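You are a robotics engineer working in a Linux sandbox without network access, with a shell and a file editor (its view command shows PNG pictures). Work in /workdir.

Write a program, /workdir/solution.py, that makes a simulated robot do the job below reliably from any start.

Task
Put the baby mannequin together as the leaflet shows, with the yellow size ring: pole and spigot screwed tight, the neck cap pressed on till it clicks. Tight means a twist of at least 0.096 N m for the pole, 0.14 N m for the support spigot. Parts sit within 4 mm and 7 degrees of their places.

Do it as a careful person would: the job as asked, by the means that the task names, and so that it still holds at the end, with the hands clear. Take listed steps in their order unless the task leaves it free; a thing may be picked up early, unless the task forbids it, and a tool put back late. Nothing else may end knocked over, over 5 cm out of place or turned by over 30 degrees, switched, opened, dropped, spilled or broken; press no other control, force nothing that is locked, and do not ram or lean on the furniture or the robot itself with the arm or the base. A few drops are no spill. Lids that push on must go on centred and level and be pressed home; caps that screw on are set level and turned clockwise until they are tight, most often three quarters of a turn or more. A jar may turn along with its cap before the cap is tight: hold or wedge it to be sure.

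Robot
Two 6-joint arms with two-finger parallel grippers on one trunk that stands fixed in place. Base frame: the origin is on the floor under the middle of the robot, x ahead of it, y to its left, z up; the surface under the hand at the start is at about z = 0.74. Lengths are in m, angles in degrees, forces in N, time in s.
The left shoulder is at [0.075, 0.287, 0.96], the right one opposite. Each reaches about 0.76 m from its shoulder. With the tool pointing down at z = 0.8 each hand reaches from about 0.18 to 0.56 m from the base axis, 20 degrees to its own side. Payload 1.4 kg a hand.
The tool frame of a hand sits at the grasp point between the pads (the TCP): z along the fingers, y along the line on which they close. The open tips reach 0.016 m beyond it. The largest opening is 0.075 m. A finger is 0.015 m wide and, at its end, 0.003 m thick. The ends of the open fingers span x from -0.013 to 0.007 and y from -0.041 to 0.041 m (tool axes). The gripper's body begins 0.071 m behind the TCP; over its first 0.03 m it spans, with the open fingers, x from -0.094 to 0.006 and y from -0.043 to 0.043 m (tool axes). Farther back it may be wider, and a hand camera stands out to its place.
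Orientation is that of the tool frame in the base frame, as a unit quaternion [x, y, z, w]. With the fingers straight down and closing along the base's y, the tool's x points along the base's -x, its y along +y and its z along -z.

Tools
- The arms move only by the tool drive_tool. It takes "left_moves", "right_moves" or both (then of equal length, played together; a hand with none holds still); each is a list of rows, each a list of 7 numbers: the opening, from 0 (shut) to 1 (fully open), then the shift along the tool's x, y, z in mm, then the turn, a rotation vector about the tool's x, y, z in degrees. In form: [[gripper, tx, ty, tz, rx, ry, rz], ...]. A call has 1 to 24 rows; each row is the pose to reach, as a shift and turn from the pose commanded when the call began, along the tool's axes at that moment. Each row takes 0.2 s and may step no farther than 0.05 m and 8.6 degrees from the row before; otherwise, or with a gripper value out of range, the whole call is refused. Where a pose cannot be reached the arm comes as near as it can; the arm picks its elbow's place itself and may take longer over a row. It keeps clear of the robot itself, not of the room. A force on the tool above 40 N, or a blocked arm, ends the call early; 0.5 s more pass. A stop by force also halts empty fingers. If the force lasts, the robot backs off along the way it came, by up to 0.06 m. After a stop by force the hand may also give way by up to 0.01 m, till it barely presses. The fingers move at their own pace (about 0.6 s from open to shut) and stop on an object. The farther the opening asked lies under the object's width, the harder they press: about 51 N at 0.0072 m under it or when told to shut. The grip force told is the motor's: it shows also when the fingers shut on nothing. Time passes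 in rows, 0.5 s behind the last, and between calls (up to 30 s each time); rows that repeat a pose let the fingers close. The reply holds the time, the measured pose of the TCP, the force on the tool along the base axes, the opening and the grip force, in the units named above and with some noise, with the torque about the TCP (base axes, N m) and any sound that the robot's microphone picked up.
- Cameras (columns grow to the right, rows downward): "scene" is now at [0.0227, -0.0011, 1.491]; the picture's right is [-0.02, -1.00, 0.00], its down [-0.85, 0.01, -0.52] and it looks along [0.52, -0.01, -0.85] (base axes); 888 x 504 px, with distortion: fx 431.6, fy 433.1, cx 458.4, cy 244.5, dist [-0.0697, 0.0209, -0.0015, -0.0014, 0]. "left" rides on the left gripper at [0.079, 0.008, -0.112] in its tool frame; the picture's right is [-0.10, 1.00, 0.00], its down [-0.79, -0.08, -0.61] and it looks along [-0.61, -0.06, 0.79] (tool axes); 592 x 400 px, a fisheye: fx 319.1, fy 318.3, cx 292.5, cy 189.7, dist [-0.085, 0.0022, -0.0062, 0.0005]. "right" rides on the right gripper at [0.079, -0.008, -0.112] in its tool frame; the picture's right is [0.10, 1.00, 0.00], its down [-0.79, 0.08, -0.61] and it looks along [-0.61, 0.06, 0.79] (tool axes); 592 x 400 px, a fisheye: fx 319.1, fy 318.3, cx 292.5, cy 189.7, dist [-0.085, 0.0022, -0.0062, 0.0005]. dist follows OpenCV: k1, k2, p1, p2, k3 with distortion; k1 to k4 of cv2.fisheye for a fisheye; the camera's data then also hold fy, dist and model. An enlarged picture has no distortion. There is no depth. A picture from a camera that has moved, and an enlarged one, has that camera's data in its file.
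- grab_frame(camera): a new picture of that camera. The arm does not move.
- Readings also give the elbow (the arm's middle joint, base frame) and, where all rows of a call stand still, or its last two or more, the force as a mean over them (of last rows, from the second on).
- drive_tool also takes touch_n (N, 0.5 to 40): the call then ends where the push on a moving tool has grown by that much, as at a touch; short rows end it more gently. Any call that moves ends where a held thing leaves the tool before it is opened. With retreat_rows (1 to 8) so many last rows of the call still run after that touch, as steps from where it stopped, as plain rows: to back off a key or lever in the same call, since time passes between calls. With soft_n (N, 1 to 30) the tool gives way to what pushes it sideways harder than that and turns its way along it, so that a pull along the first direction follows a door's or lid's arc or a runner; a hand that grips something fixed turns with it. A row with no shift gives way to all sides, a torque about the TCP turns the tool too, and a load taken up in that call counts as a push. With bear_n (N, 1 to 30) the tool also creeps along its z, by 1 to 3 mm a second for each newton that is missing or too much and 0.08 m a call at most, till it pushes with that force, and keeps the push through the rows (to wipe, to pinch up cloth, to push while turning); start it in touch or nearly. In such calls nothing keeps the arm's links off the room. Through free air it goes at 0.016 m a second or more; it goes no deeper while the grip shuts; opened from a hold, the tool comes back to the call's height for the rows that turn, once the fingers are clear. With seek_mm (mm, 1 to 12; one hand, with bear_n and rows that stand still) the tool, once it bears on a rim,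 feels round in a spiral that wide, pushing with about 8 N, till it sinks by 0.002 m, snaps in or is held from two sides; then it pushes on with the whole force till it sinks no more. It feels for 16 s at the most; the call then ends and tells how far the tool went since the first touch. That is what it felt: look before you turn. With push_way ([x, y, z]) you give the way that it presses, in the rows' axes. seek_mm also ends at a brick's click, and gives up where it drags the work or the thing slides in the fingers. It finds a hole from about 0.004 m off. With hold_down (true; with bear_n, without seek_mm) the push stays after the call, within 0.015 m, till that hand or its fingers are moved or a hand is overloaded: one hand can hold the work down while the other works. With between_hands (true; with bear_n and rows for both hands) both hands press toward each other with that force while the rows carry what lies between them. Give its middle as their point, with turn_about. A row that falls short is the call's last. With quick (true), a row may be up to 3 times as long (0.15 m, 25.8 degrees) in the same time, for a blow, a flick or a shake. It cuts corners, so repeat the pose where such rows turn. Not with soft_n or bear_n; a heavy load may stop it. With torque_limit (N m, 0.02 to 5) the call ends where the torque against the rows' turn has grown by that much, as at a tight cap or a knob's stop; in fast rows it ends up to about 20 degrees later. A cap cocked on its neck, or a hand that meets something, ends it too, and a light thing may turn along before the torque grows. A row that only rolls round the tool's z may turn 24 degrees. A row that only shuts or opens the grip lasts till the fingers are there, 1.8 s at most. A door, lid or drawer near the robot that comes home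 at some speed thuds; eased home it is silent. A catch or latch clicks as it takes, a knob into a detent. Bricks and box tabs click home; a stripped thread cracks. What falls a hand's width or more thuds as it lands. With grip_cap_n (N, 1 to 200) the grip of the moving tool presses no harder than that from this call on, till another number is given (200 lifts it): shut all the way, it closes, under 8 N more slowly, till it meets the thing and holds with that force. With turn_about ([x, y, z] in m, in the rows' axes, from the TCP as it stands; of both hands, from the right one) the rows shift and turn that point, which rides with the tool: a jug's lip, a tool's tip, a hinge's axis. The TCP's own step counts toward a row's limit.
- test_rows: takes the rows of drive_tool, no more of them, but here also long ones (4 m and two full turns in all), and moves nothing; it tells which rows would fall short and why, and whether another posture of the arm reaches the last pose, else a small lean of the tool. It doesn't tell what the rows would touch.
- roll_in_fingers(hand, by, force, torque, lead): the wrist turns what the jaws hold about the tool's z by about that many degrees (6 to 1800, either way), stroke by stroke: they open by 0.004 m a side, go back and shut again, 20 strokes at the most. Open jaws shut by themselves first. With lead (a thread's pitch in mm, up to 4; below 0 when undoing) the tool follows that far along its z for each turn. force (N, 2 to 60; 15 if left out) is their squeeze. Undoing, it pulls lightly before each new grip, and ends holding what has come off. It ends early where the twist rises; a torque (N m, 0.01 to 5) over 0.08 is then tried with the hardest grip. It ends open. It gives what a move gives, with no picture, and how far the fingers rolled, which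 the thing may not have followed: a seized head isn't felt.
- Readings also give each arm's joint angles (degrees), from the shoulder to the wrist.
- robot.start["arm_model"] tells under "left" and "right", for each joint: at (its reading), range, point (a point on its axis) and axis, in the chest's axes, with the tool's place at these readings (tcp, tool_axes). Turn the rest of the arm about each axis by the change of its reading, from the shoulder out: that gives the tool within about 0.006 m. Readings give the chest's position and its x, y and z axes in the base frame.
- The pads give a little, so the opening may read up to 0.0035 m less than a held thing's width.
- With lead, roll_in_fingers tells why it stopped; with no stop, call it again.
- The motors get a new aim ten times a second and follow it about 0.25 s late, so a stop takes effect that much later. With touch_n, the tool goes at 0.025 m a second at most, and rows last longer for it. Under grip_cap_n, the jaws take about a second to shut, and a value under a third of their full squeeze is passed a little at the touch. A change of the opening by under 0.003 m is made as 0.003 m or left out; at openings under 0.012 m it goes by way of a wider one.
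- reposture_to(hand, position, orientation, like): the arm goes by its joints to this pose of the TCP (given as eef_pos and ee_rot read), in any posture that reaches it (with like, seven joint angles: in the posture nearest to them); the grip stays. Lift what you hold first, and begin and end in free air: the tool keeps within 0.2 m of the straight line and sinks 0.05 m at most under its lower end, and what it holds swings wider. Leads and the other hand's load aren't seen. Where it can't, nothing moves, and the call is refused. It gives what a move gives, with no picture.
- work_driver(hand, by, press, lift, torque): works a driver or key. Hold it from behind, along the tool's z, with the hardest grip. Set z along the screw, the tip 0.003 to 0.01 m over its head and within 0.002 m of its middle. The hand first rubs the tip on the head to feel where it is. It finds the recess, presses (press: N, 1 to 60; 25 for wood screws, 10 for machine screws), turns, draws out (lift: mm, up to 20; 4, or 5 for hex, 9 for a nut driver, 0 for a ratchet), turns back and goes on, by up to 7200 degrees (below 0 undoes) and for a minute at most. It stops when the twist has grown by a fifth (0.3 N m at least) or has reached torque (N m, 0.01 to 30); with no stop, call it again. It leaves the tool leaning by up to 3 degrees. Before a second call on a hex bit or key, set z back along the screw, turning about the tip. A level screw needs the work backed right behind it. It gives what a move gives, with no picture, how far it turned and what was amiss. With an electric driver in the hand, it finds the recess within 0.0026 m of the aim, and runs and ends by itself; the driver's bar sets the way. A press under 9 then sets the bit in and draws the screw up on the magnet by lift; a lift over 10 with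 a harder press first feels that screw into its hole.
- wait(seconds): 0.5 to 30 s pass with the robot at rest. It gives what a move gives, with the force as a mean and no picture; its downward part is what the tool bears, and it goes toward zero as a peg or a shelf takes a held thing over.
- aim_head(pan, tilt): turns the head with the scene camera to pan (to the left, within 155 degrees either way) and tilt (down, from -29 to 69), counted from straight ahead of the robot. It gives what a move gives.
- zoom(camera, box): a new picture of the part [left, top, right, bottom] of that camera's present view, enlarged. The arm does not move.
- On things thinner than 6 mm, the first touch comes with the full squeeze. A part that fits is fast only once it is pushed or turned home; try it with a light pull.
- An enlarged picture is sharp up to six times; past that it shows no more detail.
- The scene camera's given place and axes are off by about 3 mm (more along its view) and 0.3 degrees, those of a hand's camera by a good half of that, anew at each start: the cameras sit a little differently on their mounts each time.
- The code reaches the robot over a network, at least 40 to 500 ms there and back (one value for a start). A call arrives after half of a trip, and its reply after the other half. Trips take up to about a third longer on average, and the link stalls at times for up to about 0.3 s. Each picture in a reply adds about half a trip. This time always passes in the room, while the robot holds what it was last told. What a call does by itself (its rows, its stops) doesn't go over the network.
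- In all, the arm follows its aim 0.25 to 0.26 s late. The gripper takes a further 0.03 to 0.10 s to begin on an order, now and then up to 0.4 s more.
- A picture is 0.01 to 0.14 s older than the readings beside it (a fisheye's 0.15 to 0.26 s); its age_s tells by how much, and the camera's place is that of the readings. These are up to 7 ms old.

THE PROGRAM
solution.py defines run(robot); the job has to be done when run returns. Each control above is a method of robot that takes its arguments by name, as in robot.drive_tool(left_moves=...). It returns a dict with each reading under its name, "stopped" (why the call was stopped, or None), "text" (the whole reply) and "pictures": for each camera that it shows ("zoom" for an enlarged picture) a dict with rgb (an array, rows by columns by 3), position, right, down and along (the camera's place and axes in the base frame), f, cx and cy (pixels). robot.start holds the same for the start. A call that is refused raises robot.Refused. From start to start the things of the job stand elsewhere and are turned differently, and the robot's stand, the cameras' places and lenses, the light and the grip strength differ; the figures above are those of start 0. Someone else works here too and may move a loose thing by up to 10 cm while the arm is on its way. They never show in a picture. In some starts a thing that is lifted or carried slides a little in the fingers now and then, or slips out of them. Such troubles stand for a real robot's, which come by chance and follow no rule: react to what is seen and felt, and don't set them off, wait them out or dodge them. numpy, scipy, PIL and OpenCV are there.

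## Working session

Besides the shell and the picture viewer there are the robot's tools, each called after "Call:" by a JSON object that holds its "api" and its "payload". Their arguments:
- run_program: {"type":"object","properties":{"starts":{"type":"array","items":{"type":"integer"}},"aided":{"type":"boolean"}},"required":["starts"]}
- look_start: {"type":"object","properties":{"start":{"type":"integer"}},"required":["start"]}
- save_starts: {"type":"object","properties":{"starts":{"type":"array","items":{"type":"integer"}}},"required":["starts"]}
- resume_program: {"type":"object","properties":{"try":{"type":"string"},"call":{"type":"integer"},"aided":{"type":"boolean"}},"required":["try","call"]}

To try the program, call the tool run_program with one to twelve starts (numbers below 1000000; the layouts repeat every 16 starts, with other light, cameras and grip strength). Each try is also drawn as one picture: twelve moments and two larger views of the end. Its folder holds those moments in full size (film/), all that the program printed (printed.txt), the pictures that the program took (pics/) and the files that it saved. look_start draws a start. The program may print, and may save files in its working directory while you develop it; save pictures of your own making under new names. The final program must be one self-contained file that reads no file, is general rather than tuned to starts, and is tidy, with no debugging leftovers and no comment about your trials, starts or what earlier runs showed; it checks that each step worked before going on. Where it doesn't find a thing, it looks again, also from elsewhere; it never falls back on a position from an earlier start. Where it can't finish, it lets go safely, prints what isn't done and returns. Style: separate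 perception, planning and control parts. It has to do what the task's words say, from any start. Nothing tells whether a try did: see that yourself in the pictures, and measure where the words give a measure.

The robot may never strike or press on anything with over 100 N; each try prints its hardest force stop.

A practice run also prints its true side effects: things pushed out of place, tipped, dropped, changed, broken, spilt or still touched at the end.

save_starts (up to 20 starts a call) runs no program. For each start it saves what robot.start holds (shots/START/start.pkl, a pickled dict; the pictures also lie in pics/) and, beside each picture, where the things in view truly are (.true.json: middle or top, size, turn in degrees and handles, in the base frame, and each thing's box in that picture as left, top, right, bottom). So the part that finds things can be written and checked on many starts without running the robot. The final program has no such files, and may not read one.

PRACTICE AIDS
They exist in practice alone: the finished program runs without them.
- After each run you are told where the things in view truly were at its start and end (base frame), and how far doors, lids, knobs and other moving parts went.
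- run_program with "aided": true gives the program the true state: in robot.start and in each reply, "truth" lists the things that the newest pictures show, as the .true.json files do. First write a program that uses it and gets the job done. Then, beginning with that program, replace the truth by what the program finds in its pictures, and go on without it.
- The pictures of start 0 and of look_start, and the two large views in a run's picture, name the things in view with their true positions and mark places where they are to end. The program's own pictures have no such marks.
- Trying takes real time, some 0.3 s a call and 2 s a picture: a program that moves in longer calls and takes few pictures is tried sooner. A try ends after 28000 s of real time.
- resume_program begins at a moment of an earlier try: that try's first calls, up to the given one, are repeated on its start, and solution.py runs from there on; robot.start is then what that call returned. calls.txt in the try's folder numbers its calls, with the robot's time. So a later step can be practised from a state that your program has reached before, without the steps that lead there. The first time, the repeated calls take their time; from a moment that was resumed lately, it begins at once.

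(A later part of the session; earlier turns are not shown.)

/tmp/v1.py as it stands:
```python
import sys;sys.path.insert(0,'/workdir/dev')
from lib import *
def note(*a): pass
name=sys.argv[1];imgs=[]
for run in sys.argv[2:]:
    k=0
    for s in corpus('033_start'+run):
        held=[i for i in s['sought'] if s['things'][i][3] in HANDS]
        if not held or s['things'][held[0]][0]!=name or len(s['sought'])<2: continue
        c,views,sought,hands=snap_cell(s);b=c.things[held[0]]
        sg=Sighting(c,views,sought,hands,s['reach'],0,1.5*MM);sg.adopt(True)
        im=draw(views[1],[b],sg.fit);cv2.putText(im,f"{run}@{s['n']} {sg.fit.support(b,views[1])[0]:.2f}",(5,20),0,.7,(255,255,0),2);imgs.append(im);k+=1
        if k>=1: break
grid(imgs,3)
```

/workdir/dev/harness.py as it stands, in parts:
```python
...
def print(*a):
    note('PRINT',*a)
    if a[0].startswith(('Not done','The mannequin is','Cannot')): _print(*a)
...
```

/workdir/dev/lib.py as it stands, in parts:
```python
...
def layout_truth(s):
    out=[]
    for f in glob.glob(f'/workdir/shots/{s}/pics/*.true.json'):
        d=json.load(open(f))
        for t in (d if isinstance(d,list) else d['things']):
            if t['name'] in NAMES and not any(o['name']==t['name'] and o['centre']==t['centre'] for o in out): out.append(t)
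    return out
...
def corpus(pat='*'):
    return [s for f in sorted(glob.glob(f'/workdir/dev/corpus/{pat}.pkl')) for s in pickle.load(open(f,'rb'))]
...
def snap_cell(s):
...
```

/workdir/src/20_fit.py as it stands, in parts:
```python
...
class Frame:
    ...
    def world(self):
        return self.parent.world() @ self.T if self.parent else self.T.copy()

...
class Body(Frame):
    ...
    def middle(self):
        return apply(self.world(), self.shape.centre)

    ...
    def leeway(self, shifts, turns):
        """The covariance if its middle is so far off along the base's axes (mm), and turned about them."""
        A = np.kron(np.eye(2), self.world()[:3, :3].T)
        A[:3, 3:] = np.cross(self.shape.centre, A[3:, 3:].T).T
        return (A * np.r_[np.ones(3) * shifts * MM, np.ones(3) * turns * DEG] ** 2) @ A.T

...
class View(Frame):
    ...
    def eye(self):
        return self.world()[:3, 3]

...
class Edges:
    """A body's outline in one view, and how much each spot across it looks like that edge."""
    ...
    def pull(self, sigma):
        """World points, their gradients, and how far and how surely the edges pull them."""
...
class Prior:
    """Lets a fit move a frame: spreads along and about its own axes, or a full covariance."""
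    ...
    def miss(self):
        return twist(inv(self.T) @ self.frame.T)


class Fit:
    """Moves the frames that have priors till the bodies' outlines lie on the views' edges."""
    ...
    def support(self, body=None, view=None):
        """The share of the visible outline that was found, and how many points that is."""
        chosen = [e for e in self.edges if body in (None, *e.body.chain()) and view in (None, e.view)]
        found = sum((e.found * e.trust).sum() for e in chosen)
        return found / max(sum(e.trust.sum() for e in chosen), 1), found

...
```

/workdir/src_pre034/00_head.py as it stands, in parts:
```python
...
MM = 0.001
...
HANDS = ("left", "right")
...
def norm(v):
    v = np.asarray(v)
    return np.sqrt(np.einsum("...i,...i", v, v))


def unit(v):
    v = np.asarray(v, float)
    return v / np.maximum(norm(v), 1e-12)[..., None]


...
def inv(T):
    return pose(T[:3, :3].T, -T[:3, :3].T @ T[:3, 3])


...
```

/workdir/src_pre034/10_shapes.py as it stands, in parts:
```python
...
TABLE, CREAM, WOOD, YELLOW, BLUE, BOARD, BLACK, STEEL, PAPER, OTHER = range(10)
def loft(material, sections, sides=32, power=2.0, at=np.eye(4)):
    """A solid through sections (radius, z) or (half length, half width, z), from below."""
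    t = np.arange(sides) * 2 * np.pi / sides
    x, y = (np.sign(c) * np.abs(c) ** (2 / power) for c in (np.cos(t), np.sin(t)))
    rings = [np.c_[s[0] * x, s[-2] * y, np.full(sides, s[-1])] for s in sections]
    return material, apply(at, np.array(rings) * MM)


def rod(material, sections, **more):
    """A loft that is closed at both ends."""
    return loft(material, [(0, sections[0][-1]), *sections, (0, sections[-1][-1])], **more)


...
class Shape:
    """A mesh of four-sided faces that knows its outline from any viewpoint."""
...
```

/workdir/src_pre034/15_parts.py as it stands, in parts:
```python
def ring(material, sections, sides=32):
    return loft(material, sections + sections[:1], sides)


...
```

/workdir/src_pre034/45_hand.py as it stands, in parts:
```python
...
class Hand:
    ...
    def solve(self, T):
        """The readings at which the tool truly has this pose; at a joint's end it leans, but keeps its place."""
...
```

View /tmp/b.png

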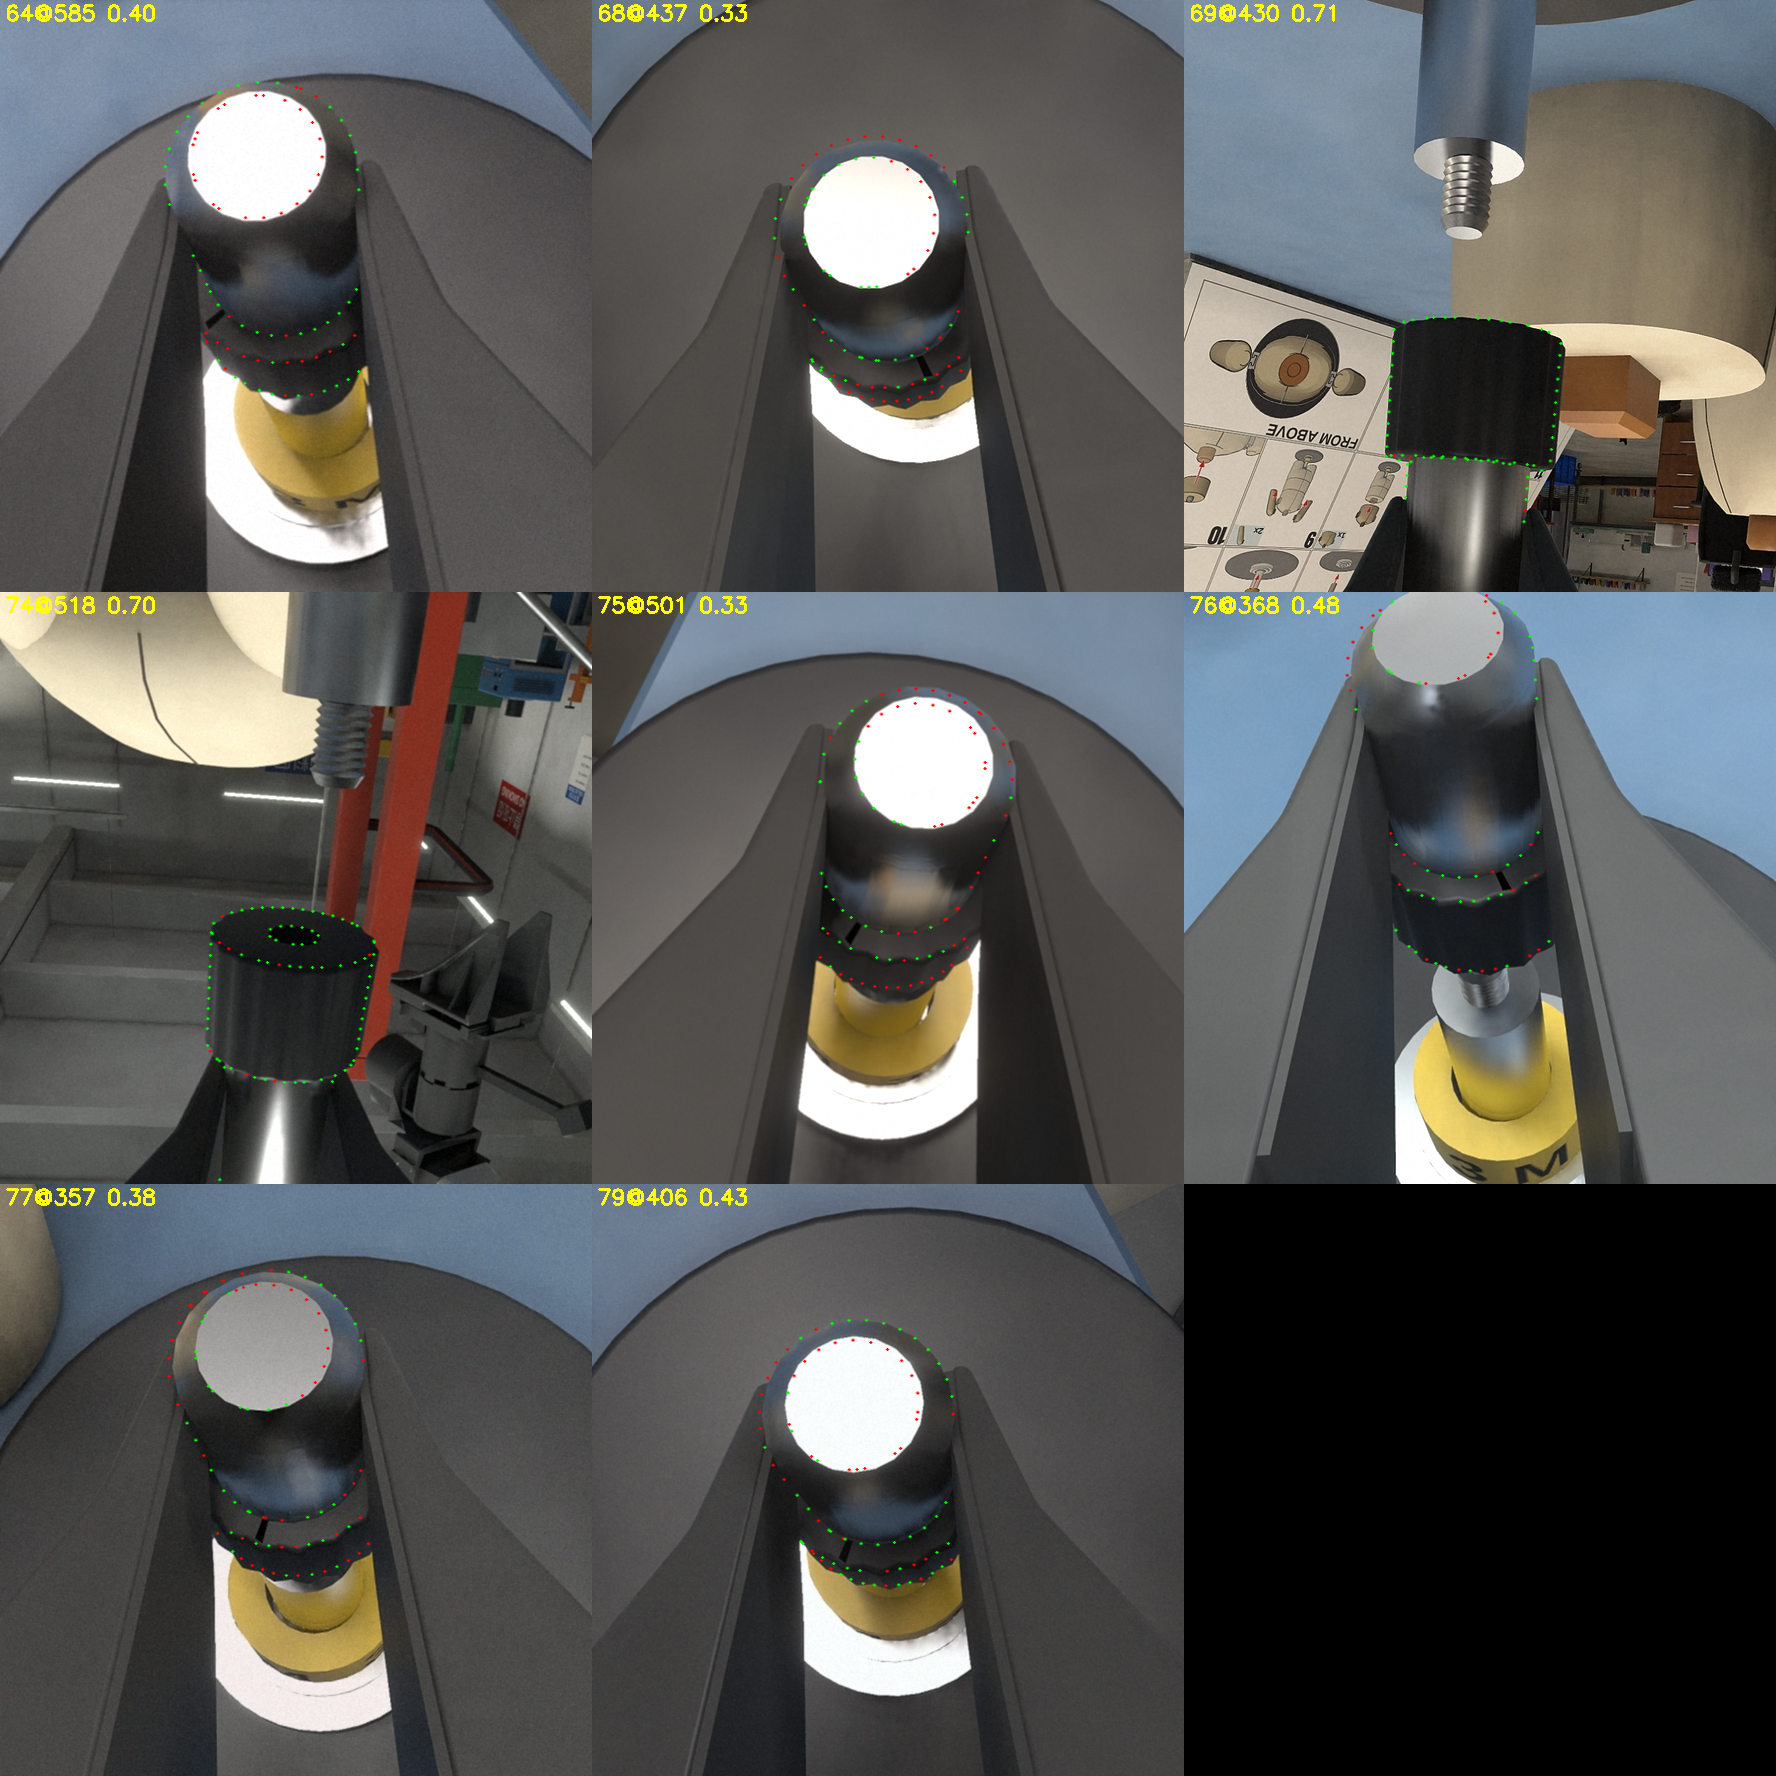

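View /tmp/a.png

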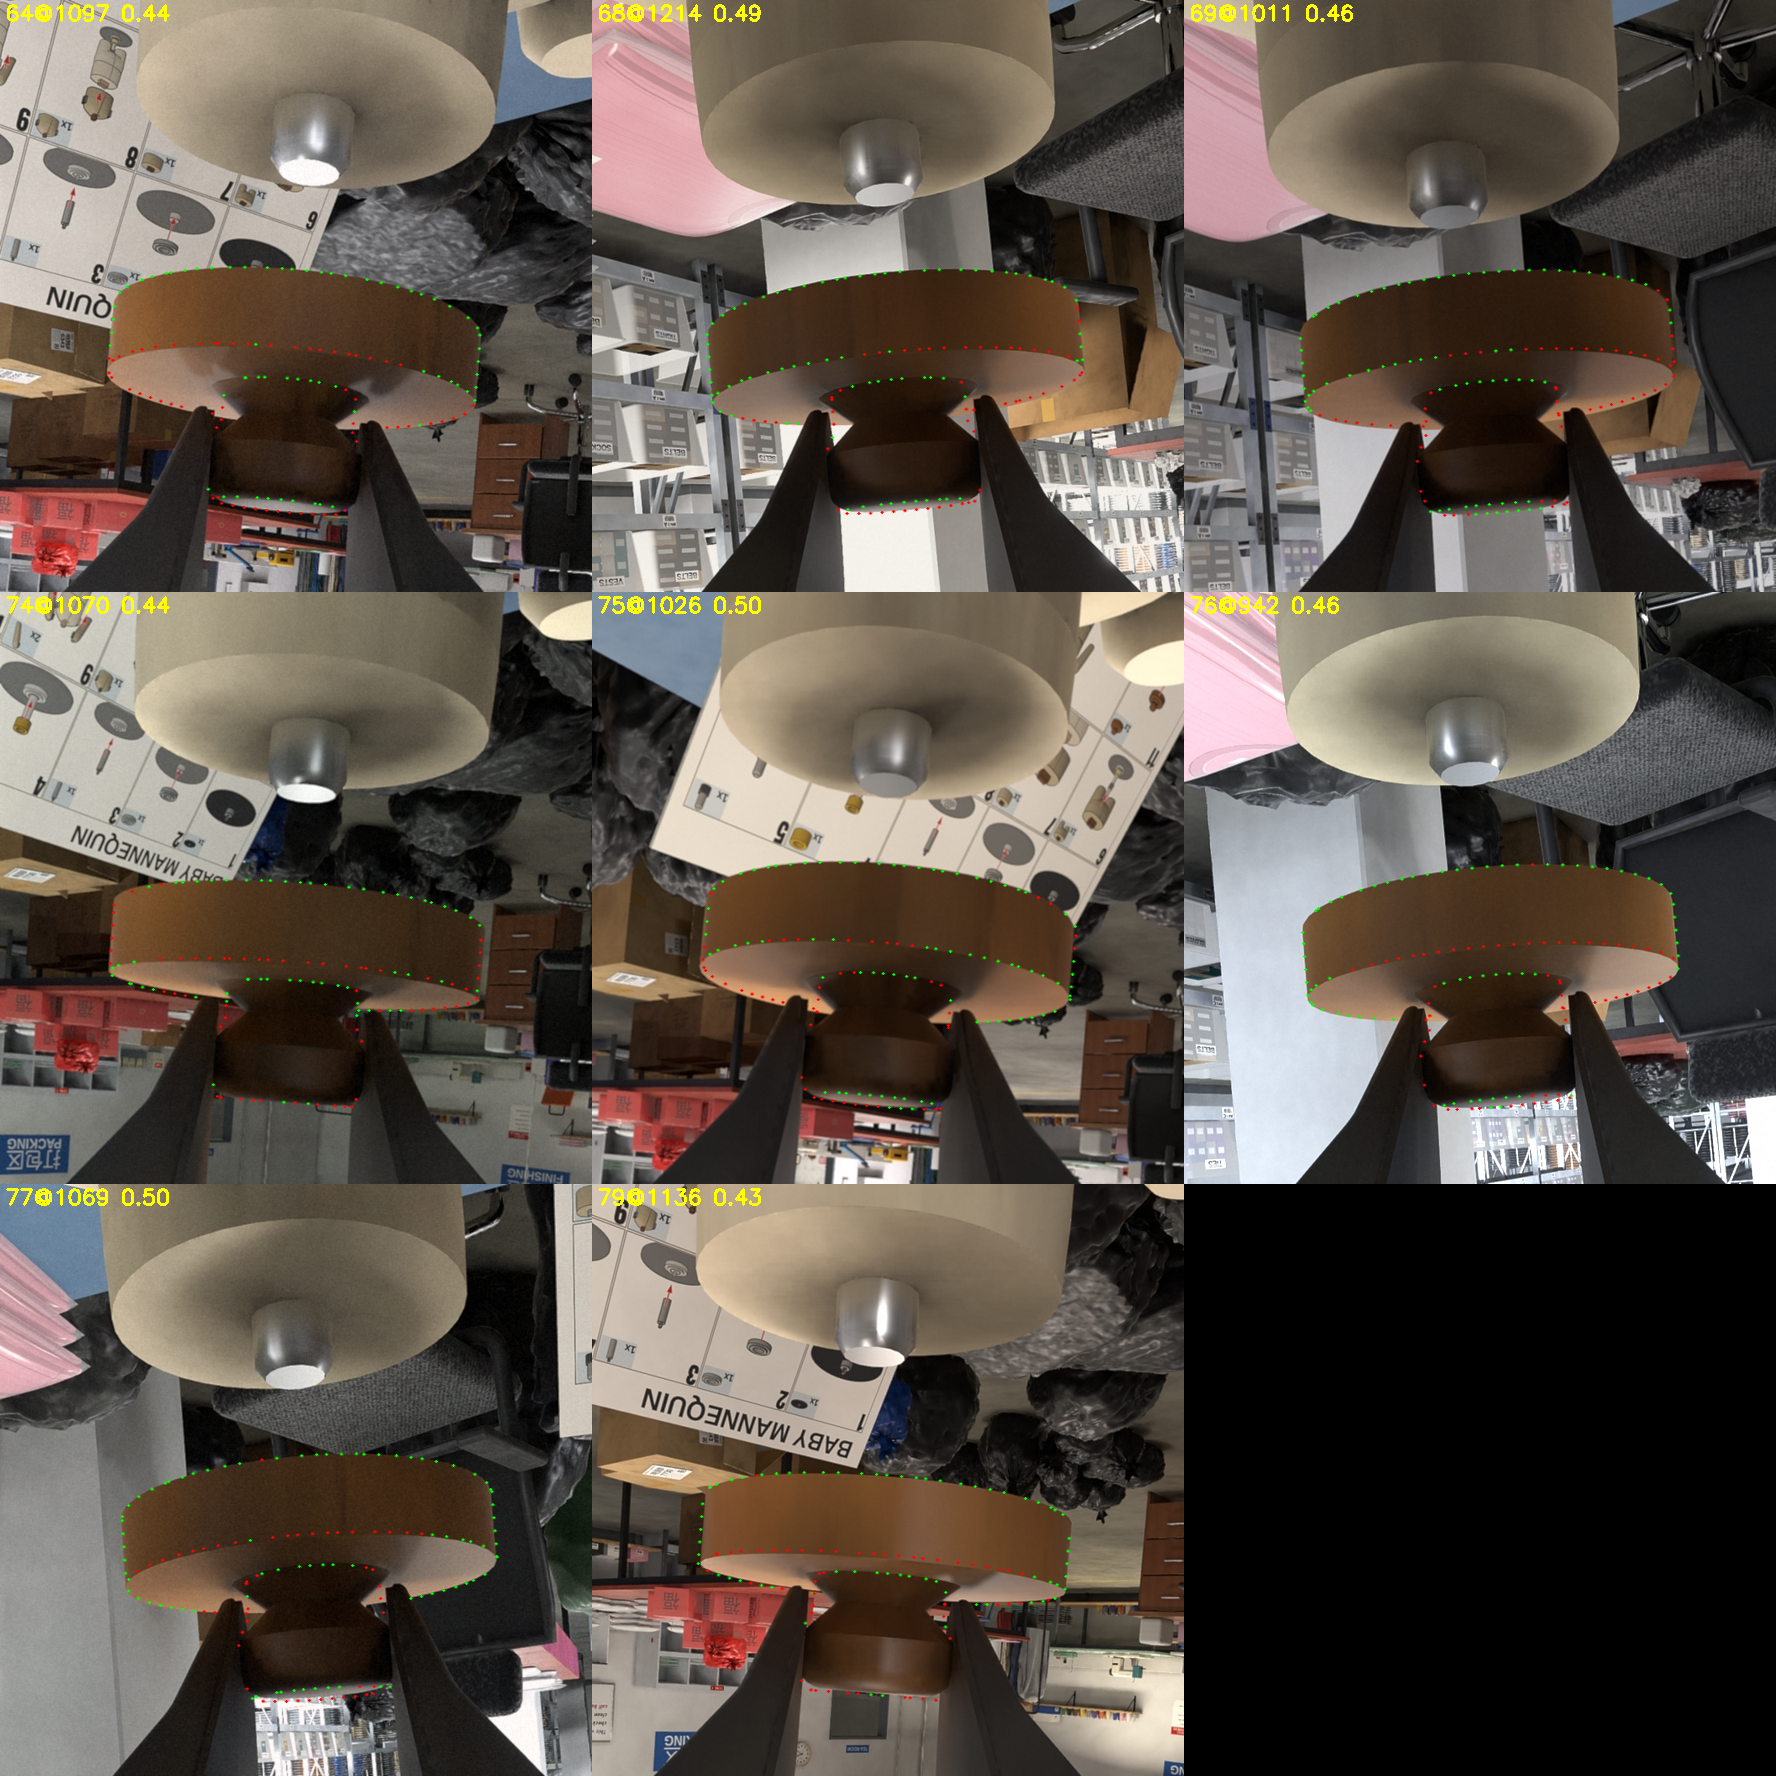

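```bash
cd /workdir && export OMP_NUM_THREADS=1 OPENBLAS_NUM_THREADS=1; cat > dev/shapecal.py <<'EOF'
# fits shape parameters to the hand zooms of held parts (poses are marginalised)
import sys;sys.path.insert(0,'/workdir/dev')
from lib import *
def note(*a): pass
def stud2(z,top,r,rt,h): return rod(STEEL,[(r,z),(r,top-h),(rt,top)],sides=16)
MAKE={
'pole':(lambda p:Shape(loft(STEEL,[(0,14),(4.2,14),(4.2,0),(p[0],0),(p[0],p[1]),(0,p[1])]),stud2(p[1],p[2],*p[3:])),[9,55,66,3.85,3.05,1.8],[0]),
'spigot':(lambda p:Shape(loft(BLACK,[(0,12),(p[0],12),(p[0],0),(p[1],0),(p[1],p[2]),(0,p[2])]),rod(STEEL,[(p[3],p[2]),(p[3],p[4]),(p[5],p[6])])),[4.2,13.4,20,10,48.5,7,54],[3]),
'cap':(lambda p:Shape(rod(WOOD,[(p[0],0),(p[0],p[1])],sides=40),rod(WOOD,[(p[2],p[1]),(p[3],p[4]),(p[5],p[6]),(p[7],p[8]),(p[9],p[10])],sides=24)),[27.5,10,11,7.8,14.5,11.6,19,11.6,24.5,9.5,26.5],[0]),
'neck':(lambda p:Shape(rod(CREAM,[(p[0],0),(p[1],p[2])],sides=40),rod(STEEL,[(p[3],p[2]),(p[3],p[4]),(p[5],p[6])],sides=20)),[27.1,26.8,34,5.9,41,4.5,43],[0]),
'yellow':(lambda p:Shape(ring(YELLOW,[(p[0],0),(p[1],0),(p[1],p[2]),(p[0],p[2])])),[9.4,17,18],[1]),
'cover':(lambda p:Shape(ring(STEEL,[(p[0],0),(p[1],0),(p[1],p[2]),(p[3],p[2]),(p[3],p[4]),(p[0],p[4])],40)),[12.5,27,9,20,12],[1]),
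}
def on_edges(shape,P):
    a,d=shape.edges[:,0],shape.edges[:,1]-shape.edges[:,0]
    t=(((P[:,None]-a)*d).sum(-1)/(d*d).sum(-1)).clip(0,1);i=norm(a+t[...,None]*d-P[:,None]).argmin(1);return i,t[np.arange(len(P)),i]
for name in sys.argv[1:]:
    make,p,fixed=MAKE[name];p=np.array(p,float);p0=p.copy();S=[];cnt=Counter()
    for s in corpus():
        held=[i for i in s['sought'] if s['things'][i][3] in HANDS]
        if not held or s['things'][held[0]][0]!=name or len(s['sought'])<2: continue
        cnt[s['run']]+=1
        if cnt[s['run']] in(1,):
            c,views,sought,hands=snap_cell(s);b=c.things[held[0]];S.append((c,views[1],b,b.T.copy(),s,views))
    for it in range(4):
        sh=make(p);D=[(make(p+1e-2*np.eye(len(p))[k]).edges-sh.edges)/1e-2 for k in range(len(p))]
        H=np.eye(len(p))/1.0**2;g=(p0-p)/1.0**2;sup=[];dep=[]
        for k in fixed: H[k,k]=1e9
        for c,v,b,T0,s,views in S:
            b.shape=sh;pr=Prior(b,b.leeway(5,3),T0)
            for _ in range(2): fit=Fit([v],[b],[pr],c.things,1.5*MM,300)
            sup.append(fit.support()[0])
            ray=unit(b.middle()-v.eye());foot=c.things[s['sought'][1]];dep.append(((b.middle()-s['truth'][0][0])-(foot.middle()-s['truth'][1][0]))@ray/MM)
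            e=Edges(v,b,c.things,.8*MM,400);sg=2.5 if it<2 else 1.5;P,G,gap,w=e.pull(sg);W=b.world();L=G@W[:3,:3];i,t=on_edges(sh,e.local)
            J=np.c_[L,np.cross(e.local,L),np.stack([((d[i,0]*(1-t[:,None])+d[i,1]*t[:,None])*L).sum(1) for d in D],1)]
            A=(J.T*w/sg**2)@J;r=J.T@(w*gap)/sg**2;A[:6,:6]+=pr.information;r[:6]-=pr.information@pr.miss()
            K=A[6:,:6]@np.linalg.inv(A[:6,:6]);H+=A[6:,6:]-K@A[:6,6:];g+=r[6:]-K@r[:6]
        print(name,p.round(2),'support',np.round(sup,2),'depth err',np.round(dep,1),flush=True)
        p+=1.3*np.linalg.solve(H,g)
    print('  final',p.round(2).tolist(),'sd',np.sqrt(np.diag(np.linalg.inv(H))).round(2))
EOF
python dev/shapecal.py pole spigot cap neck yellow cover 2>&1 | cut -c1-260
```

```text
pole [ 9.   55.   66.    3.85  3.05  1.8 ] support [0.82 0.82 0.77 0.84 0.78 0.72 0.86 0.79] depth err [-1.  -2.3 -0.7 -0.5 -2.1  3.2  0.1 -0.9]
pole [ 9.   55.2  66.27  3.91  3.07  1.87] support [0.84 0.84 0.81 0.83 0.8  0.72 0.86 0.8 ] depth err [-0.9 -2.1 -0.6 -0.4 -1.9  2.2  0.2 -0.6]
pole [ 9.   55.16 66.25  3.91  3.07  1.77] support [0.84 0.84 0.82 0.83 0.81 0.72 0.86 0.81] depth err [-0.9 -2.2 -0.6 -0.4 -2.   2.2  0.2 -0.7]
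pole [ 9.   55.3  66.31  3.92  3.04  1.49] support [0.84 0.85 0.82 0.83 0.81 0.72 0.86 0.81] depth err [-0.8 -2.1 -0.4 -0.4 -1.8  2.2  0.2 -0.6]
  final [9.0, 55.34, 66.35, 3.92, 3.05, 1.48] sd [0.   0.57 0.63 0.02 0.02 0.13]
spigot [ 4.2 13.4 20.  10.  48.5  7.  54. ] support [0.53 0.6  0.73 0.64 0.51 0.67 0.58 0.59] depth err [-1.7 -0.9  0.7  0.8 -1.1  2.7 -2.5 -2.1]
spigot [ 4.17 13.51 19.65 10.   47.8   6.99 52.47] support [0.59 0.67 0.74 0.67 0.58 0.67 0.69 0.68] depth err [-2.9 -1.4 -1.2  1.8 -2.4  1.2 -1.1 -3. ]
spigot [ 3.89 13.57 19.43 10.   48.16  7.02 52.16] support [0.62 0.69 0.8  0.7  0.62 0.72 0.7  0.72] depth err [-2.2 -0.6 -1.5  1.8 -1.6  1.8  0.  -2.1]
spigot [ 3.67 13.59 19.44 10.   48.43  7.04 52.39] support [0.62 0.69 0.79 0.71 0.62 0.7  0.69 0.71] depth err [-1.6 -0.2 -1.4  2.  -1.3  2.3  0.4 -1.8]
  final [3.51, 13.6, 19.41, 10.0, 48.44, 7.05, 52.37] sd [0.1  0.03 0.08 0.   0.23 0.02 0.22]
cap [27.5 10.  11.   7.8 14.5 11.6 19.  11.6 24.5  9.5 26.5] support [0.57 0.6  0.57 0.63 0.56 0.62 0.65 0.64] depth err [-0.8  0.3 -1.4 -2.5  1.4 -0.8 -0.2 -0.8]
cap [27.5   9.96 11.39  7.37 14.19 11.18 18.22 11.21 25.02  9.24 26.49] support [0.58 0.61 0.6  0.6  0.57 0.62 0.68 0.62] depth err [-1.1 -0.  -1.4 -2.2  1.7 -0.9 -0.2 -0.9]
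cap [27.5   9.98 11.69  6.88 13.93 10.99 17.88 11.08 24.97  9.   26.54] support [0.61 0.62 0.64 0.62 0.62 0.65 0.69 0.66] depth err [-1.2  0.  -1.5 -1.9  1.7 -0.9 -0.3 -0.9]
cap [27.5   9.97 11.81  6.76 13.81 11.   17.97 11.07 24.94  9.01 26.55] support [0.62 0.63 0.64 0.61 0.62 0.65 0.7  0.65] depth err [-1.3 -0.1 -1.3 -2.1  1.5 -0.9 -0.4 -0.8]
  final [27.5, 9.97, 11.8, 6.75, 13.78, 11.0, 17.98, 11.05, 24.92, 9.07, 26.58] sd [0.   0.01 0.04 0.04 0.03 0.06 0.08 0.06 0.03 0.12 0.04]
neck [27.1 26.8 34.   5.9 41.   4.5 43. ] support [0.61 0.61 0.61 0.53 0.65 0.65 0.59 0.67] depth err [-1.2 -2.7 -0.5 -1.7  0.7 -0.9 -0.8  0. ]
neck [27.1  26.6  34.04  5.89 41.    4.5  43.  ] support [0.61 0.6  0.55 0.47 0.61 0.65 0.59 0.62] depth err [-1.2 -2.2 -0.4 -1.9  0.8 -0.8 -0.8  0.1]
neck [27.1  26.4  33.95  5.87 41.    4.5  43.  ] support [0.6  0.57 0.55 0.47 0.58 0.65 0.58 0.62] depth err [-1.4 -2.8 -0.8 -2.4  0.6 -1.  -1.1 -0.1]
neck [27.1  26.37 33.88  5.91 41.    4.5  43.  ] support [0.61 0.58 0.56 0.49 0.57 0.65 0.58 0.62] depth err [-1.6 -3.1 -1.  -2.5  0.4 -1.2 -1.2 -0.3]
  final [27.1, 26.4, 33.89, 5.95, 41.0, 4.5, 43.0] sd [0.   0.05 0.04 0.04 1.   1.   1.  ]
yellow [ 9.4 17.  18. ] support [0.75 0.83 0.86 0.81 0.73 0.87 0.84 0.83] depth err [-0.3 -0.4  0.  -0.2 -0.4 -0.9 -0.2  0.6]
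yellow [ 9.53 17.   18.01] support [0.78 0.86 0.86 0.82 0.75 0.88 0.83 0.85] depth err [-0.3 -0.3  0.1 -0.1 -0.3 -0.8 -0.2  0.7]
yellow [ 9.52 17.   18.01] support [0.77 0.86 0.86 0.82 0.75 0.88 0.83 0.85] depth err [-0.3 -0.3  0.1 -0.1 -0.3 -0.8 -0.2  0.7]
yellow [ 9.55 17.   18.  ] support [0.78 0.86 0.86 0.81 0.75 0.88 0.83 0.85] depth err [-0.3 -0.3  0.1 -0.1 -0.3 -0.8 -0.2  0.7]
  final [9.55, 17.0, 18.0] sd [0.01 0.   0.03]
cover [12.5 27.   9.  20.  12. ] support [0.65 0.76 0.72 0.75 0.7  0.69 0.71 0.72 0.76] depth err [ 0.2 -0.1  0.  -0.7  0.7 -0.3  0.2  0.2  1.9]
cover [12.49 27.    9.03 20.04 11.81] support [0.66 0.79 0.73 0.76 0.72 0.71 0.71 0.72 0.79] depth err [-0.  -0.7 -0.2 -1.1  0.5 -0.4 -0.  -0.   1.6]
cover [12.49 27.    9.01 20.03 11.84] support [0.66 0.79 0.73 0.76 0.72 0.71 0.71 0.72 0.8 ] depth err [-0.  -0.6 -0.1 -1.   0.5 -0.4 -0.   0.   1.6]
cover [12.5  27.    9.   20.01 11.8 ] support [0.67 0.79 0.72 0.76 0.72 0.72 0.71 0.72 0.8 ] depth err [-0.  -0.7 -0.2 -1.1  0.4 -0.4 -0.1 -0.   1.5]
  final [12.5, 27.0, 9.01, 20.02, 11.81] sd [0.01 0.   0.02 0.01 0.03]
```

```bash
cd /workdir && export OMP_NUM_THREADS=1 OPENBLAS_NUM_THREADS=1; python - <<'EOF'
import sys;sys.path.insert(0,'/workdir/dev')
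from lib import *
for t in layout_truth(0): print(t['name'],t.get('size'),t['centre'],t['tilt'])
EOF
python /tmp/v1.py neck 64 68 69 74 75 76
```

```text
mannequin foot [0.17, 0.17, 0.033] [0.409, 0.007, 0.756] 0
cover ring [0.054, 0.054, 0.012] [0.497, -0.16, 0.746] 0
yellow size ring [0.034, 0.034, 0.018] [0.408, -0.484, 0.749] 0
hip piece [0.156, 0.118, 0.134] [0.462, 0.229, 0.807] 0
waist piece [0.15, 0.12, 0.094] [0.61, 0.21, 0.787] 0
chest piece [0.166, 0.114, 0.137] [0.45, 0.413, 0.809] 0
neck piece [0.054, 0.054, 0.043] [0.362, -0.368, 0.761] 0
mannequin arm [0.078, 0.05, 0.144] [0.601, -0.433, 0.763] 99
mannequin arm [0.078, 0.05, 0.144] [0.546, 0.045, 0.762] 67
pole [0.018, 0.018, 0.066] [0.419, -0.164, 0.749] 90
support spigot [0.027, 0.027, 0.054] [0.61, -0.113, 0.752] 95
neck cap [0.055, 0.055, 0.027] [0.511, -0.36, 0.753] 0
peg board [0.14, 0.06, 0.024] [0.36, -0.222, 0.752] 0
blue size ring [0.034, 0.034, 0.018] [0.472, -0.29, 0.749] 0
arm holder [0.12, 0.09, 0.155] [0.63, -0.234, 0.817] 0
```

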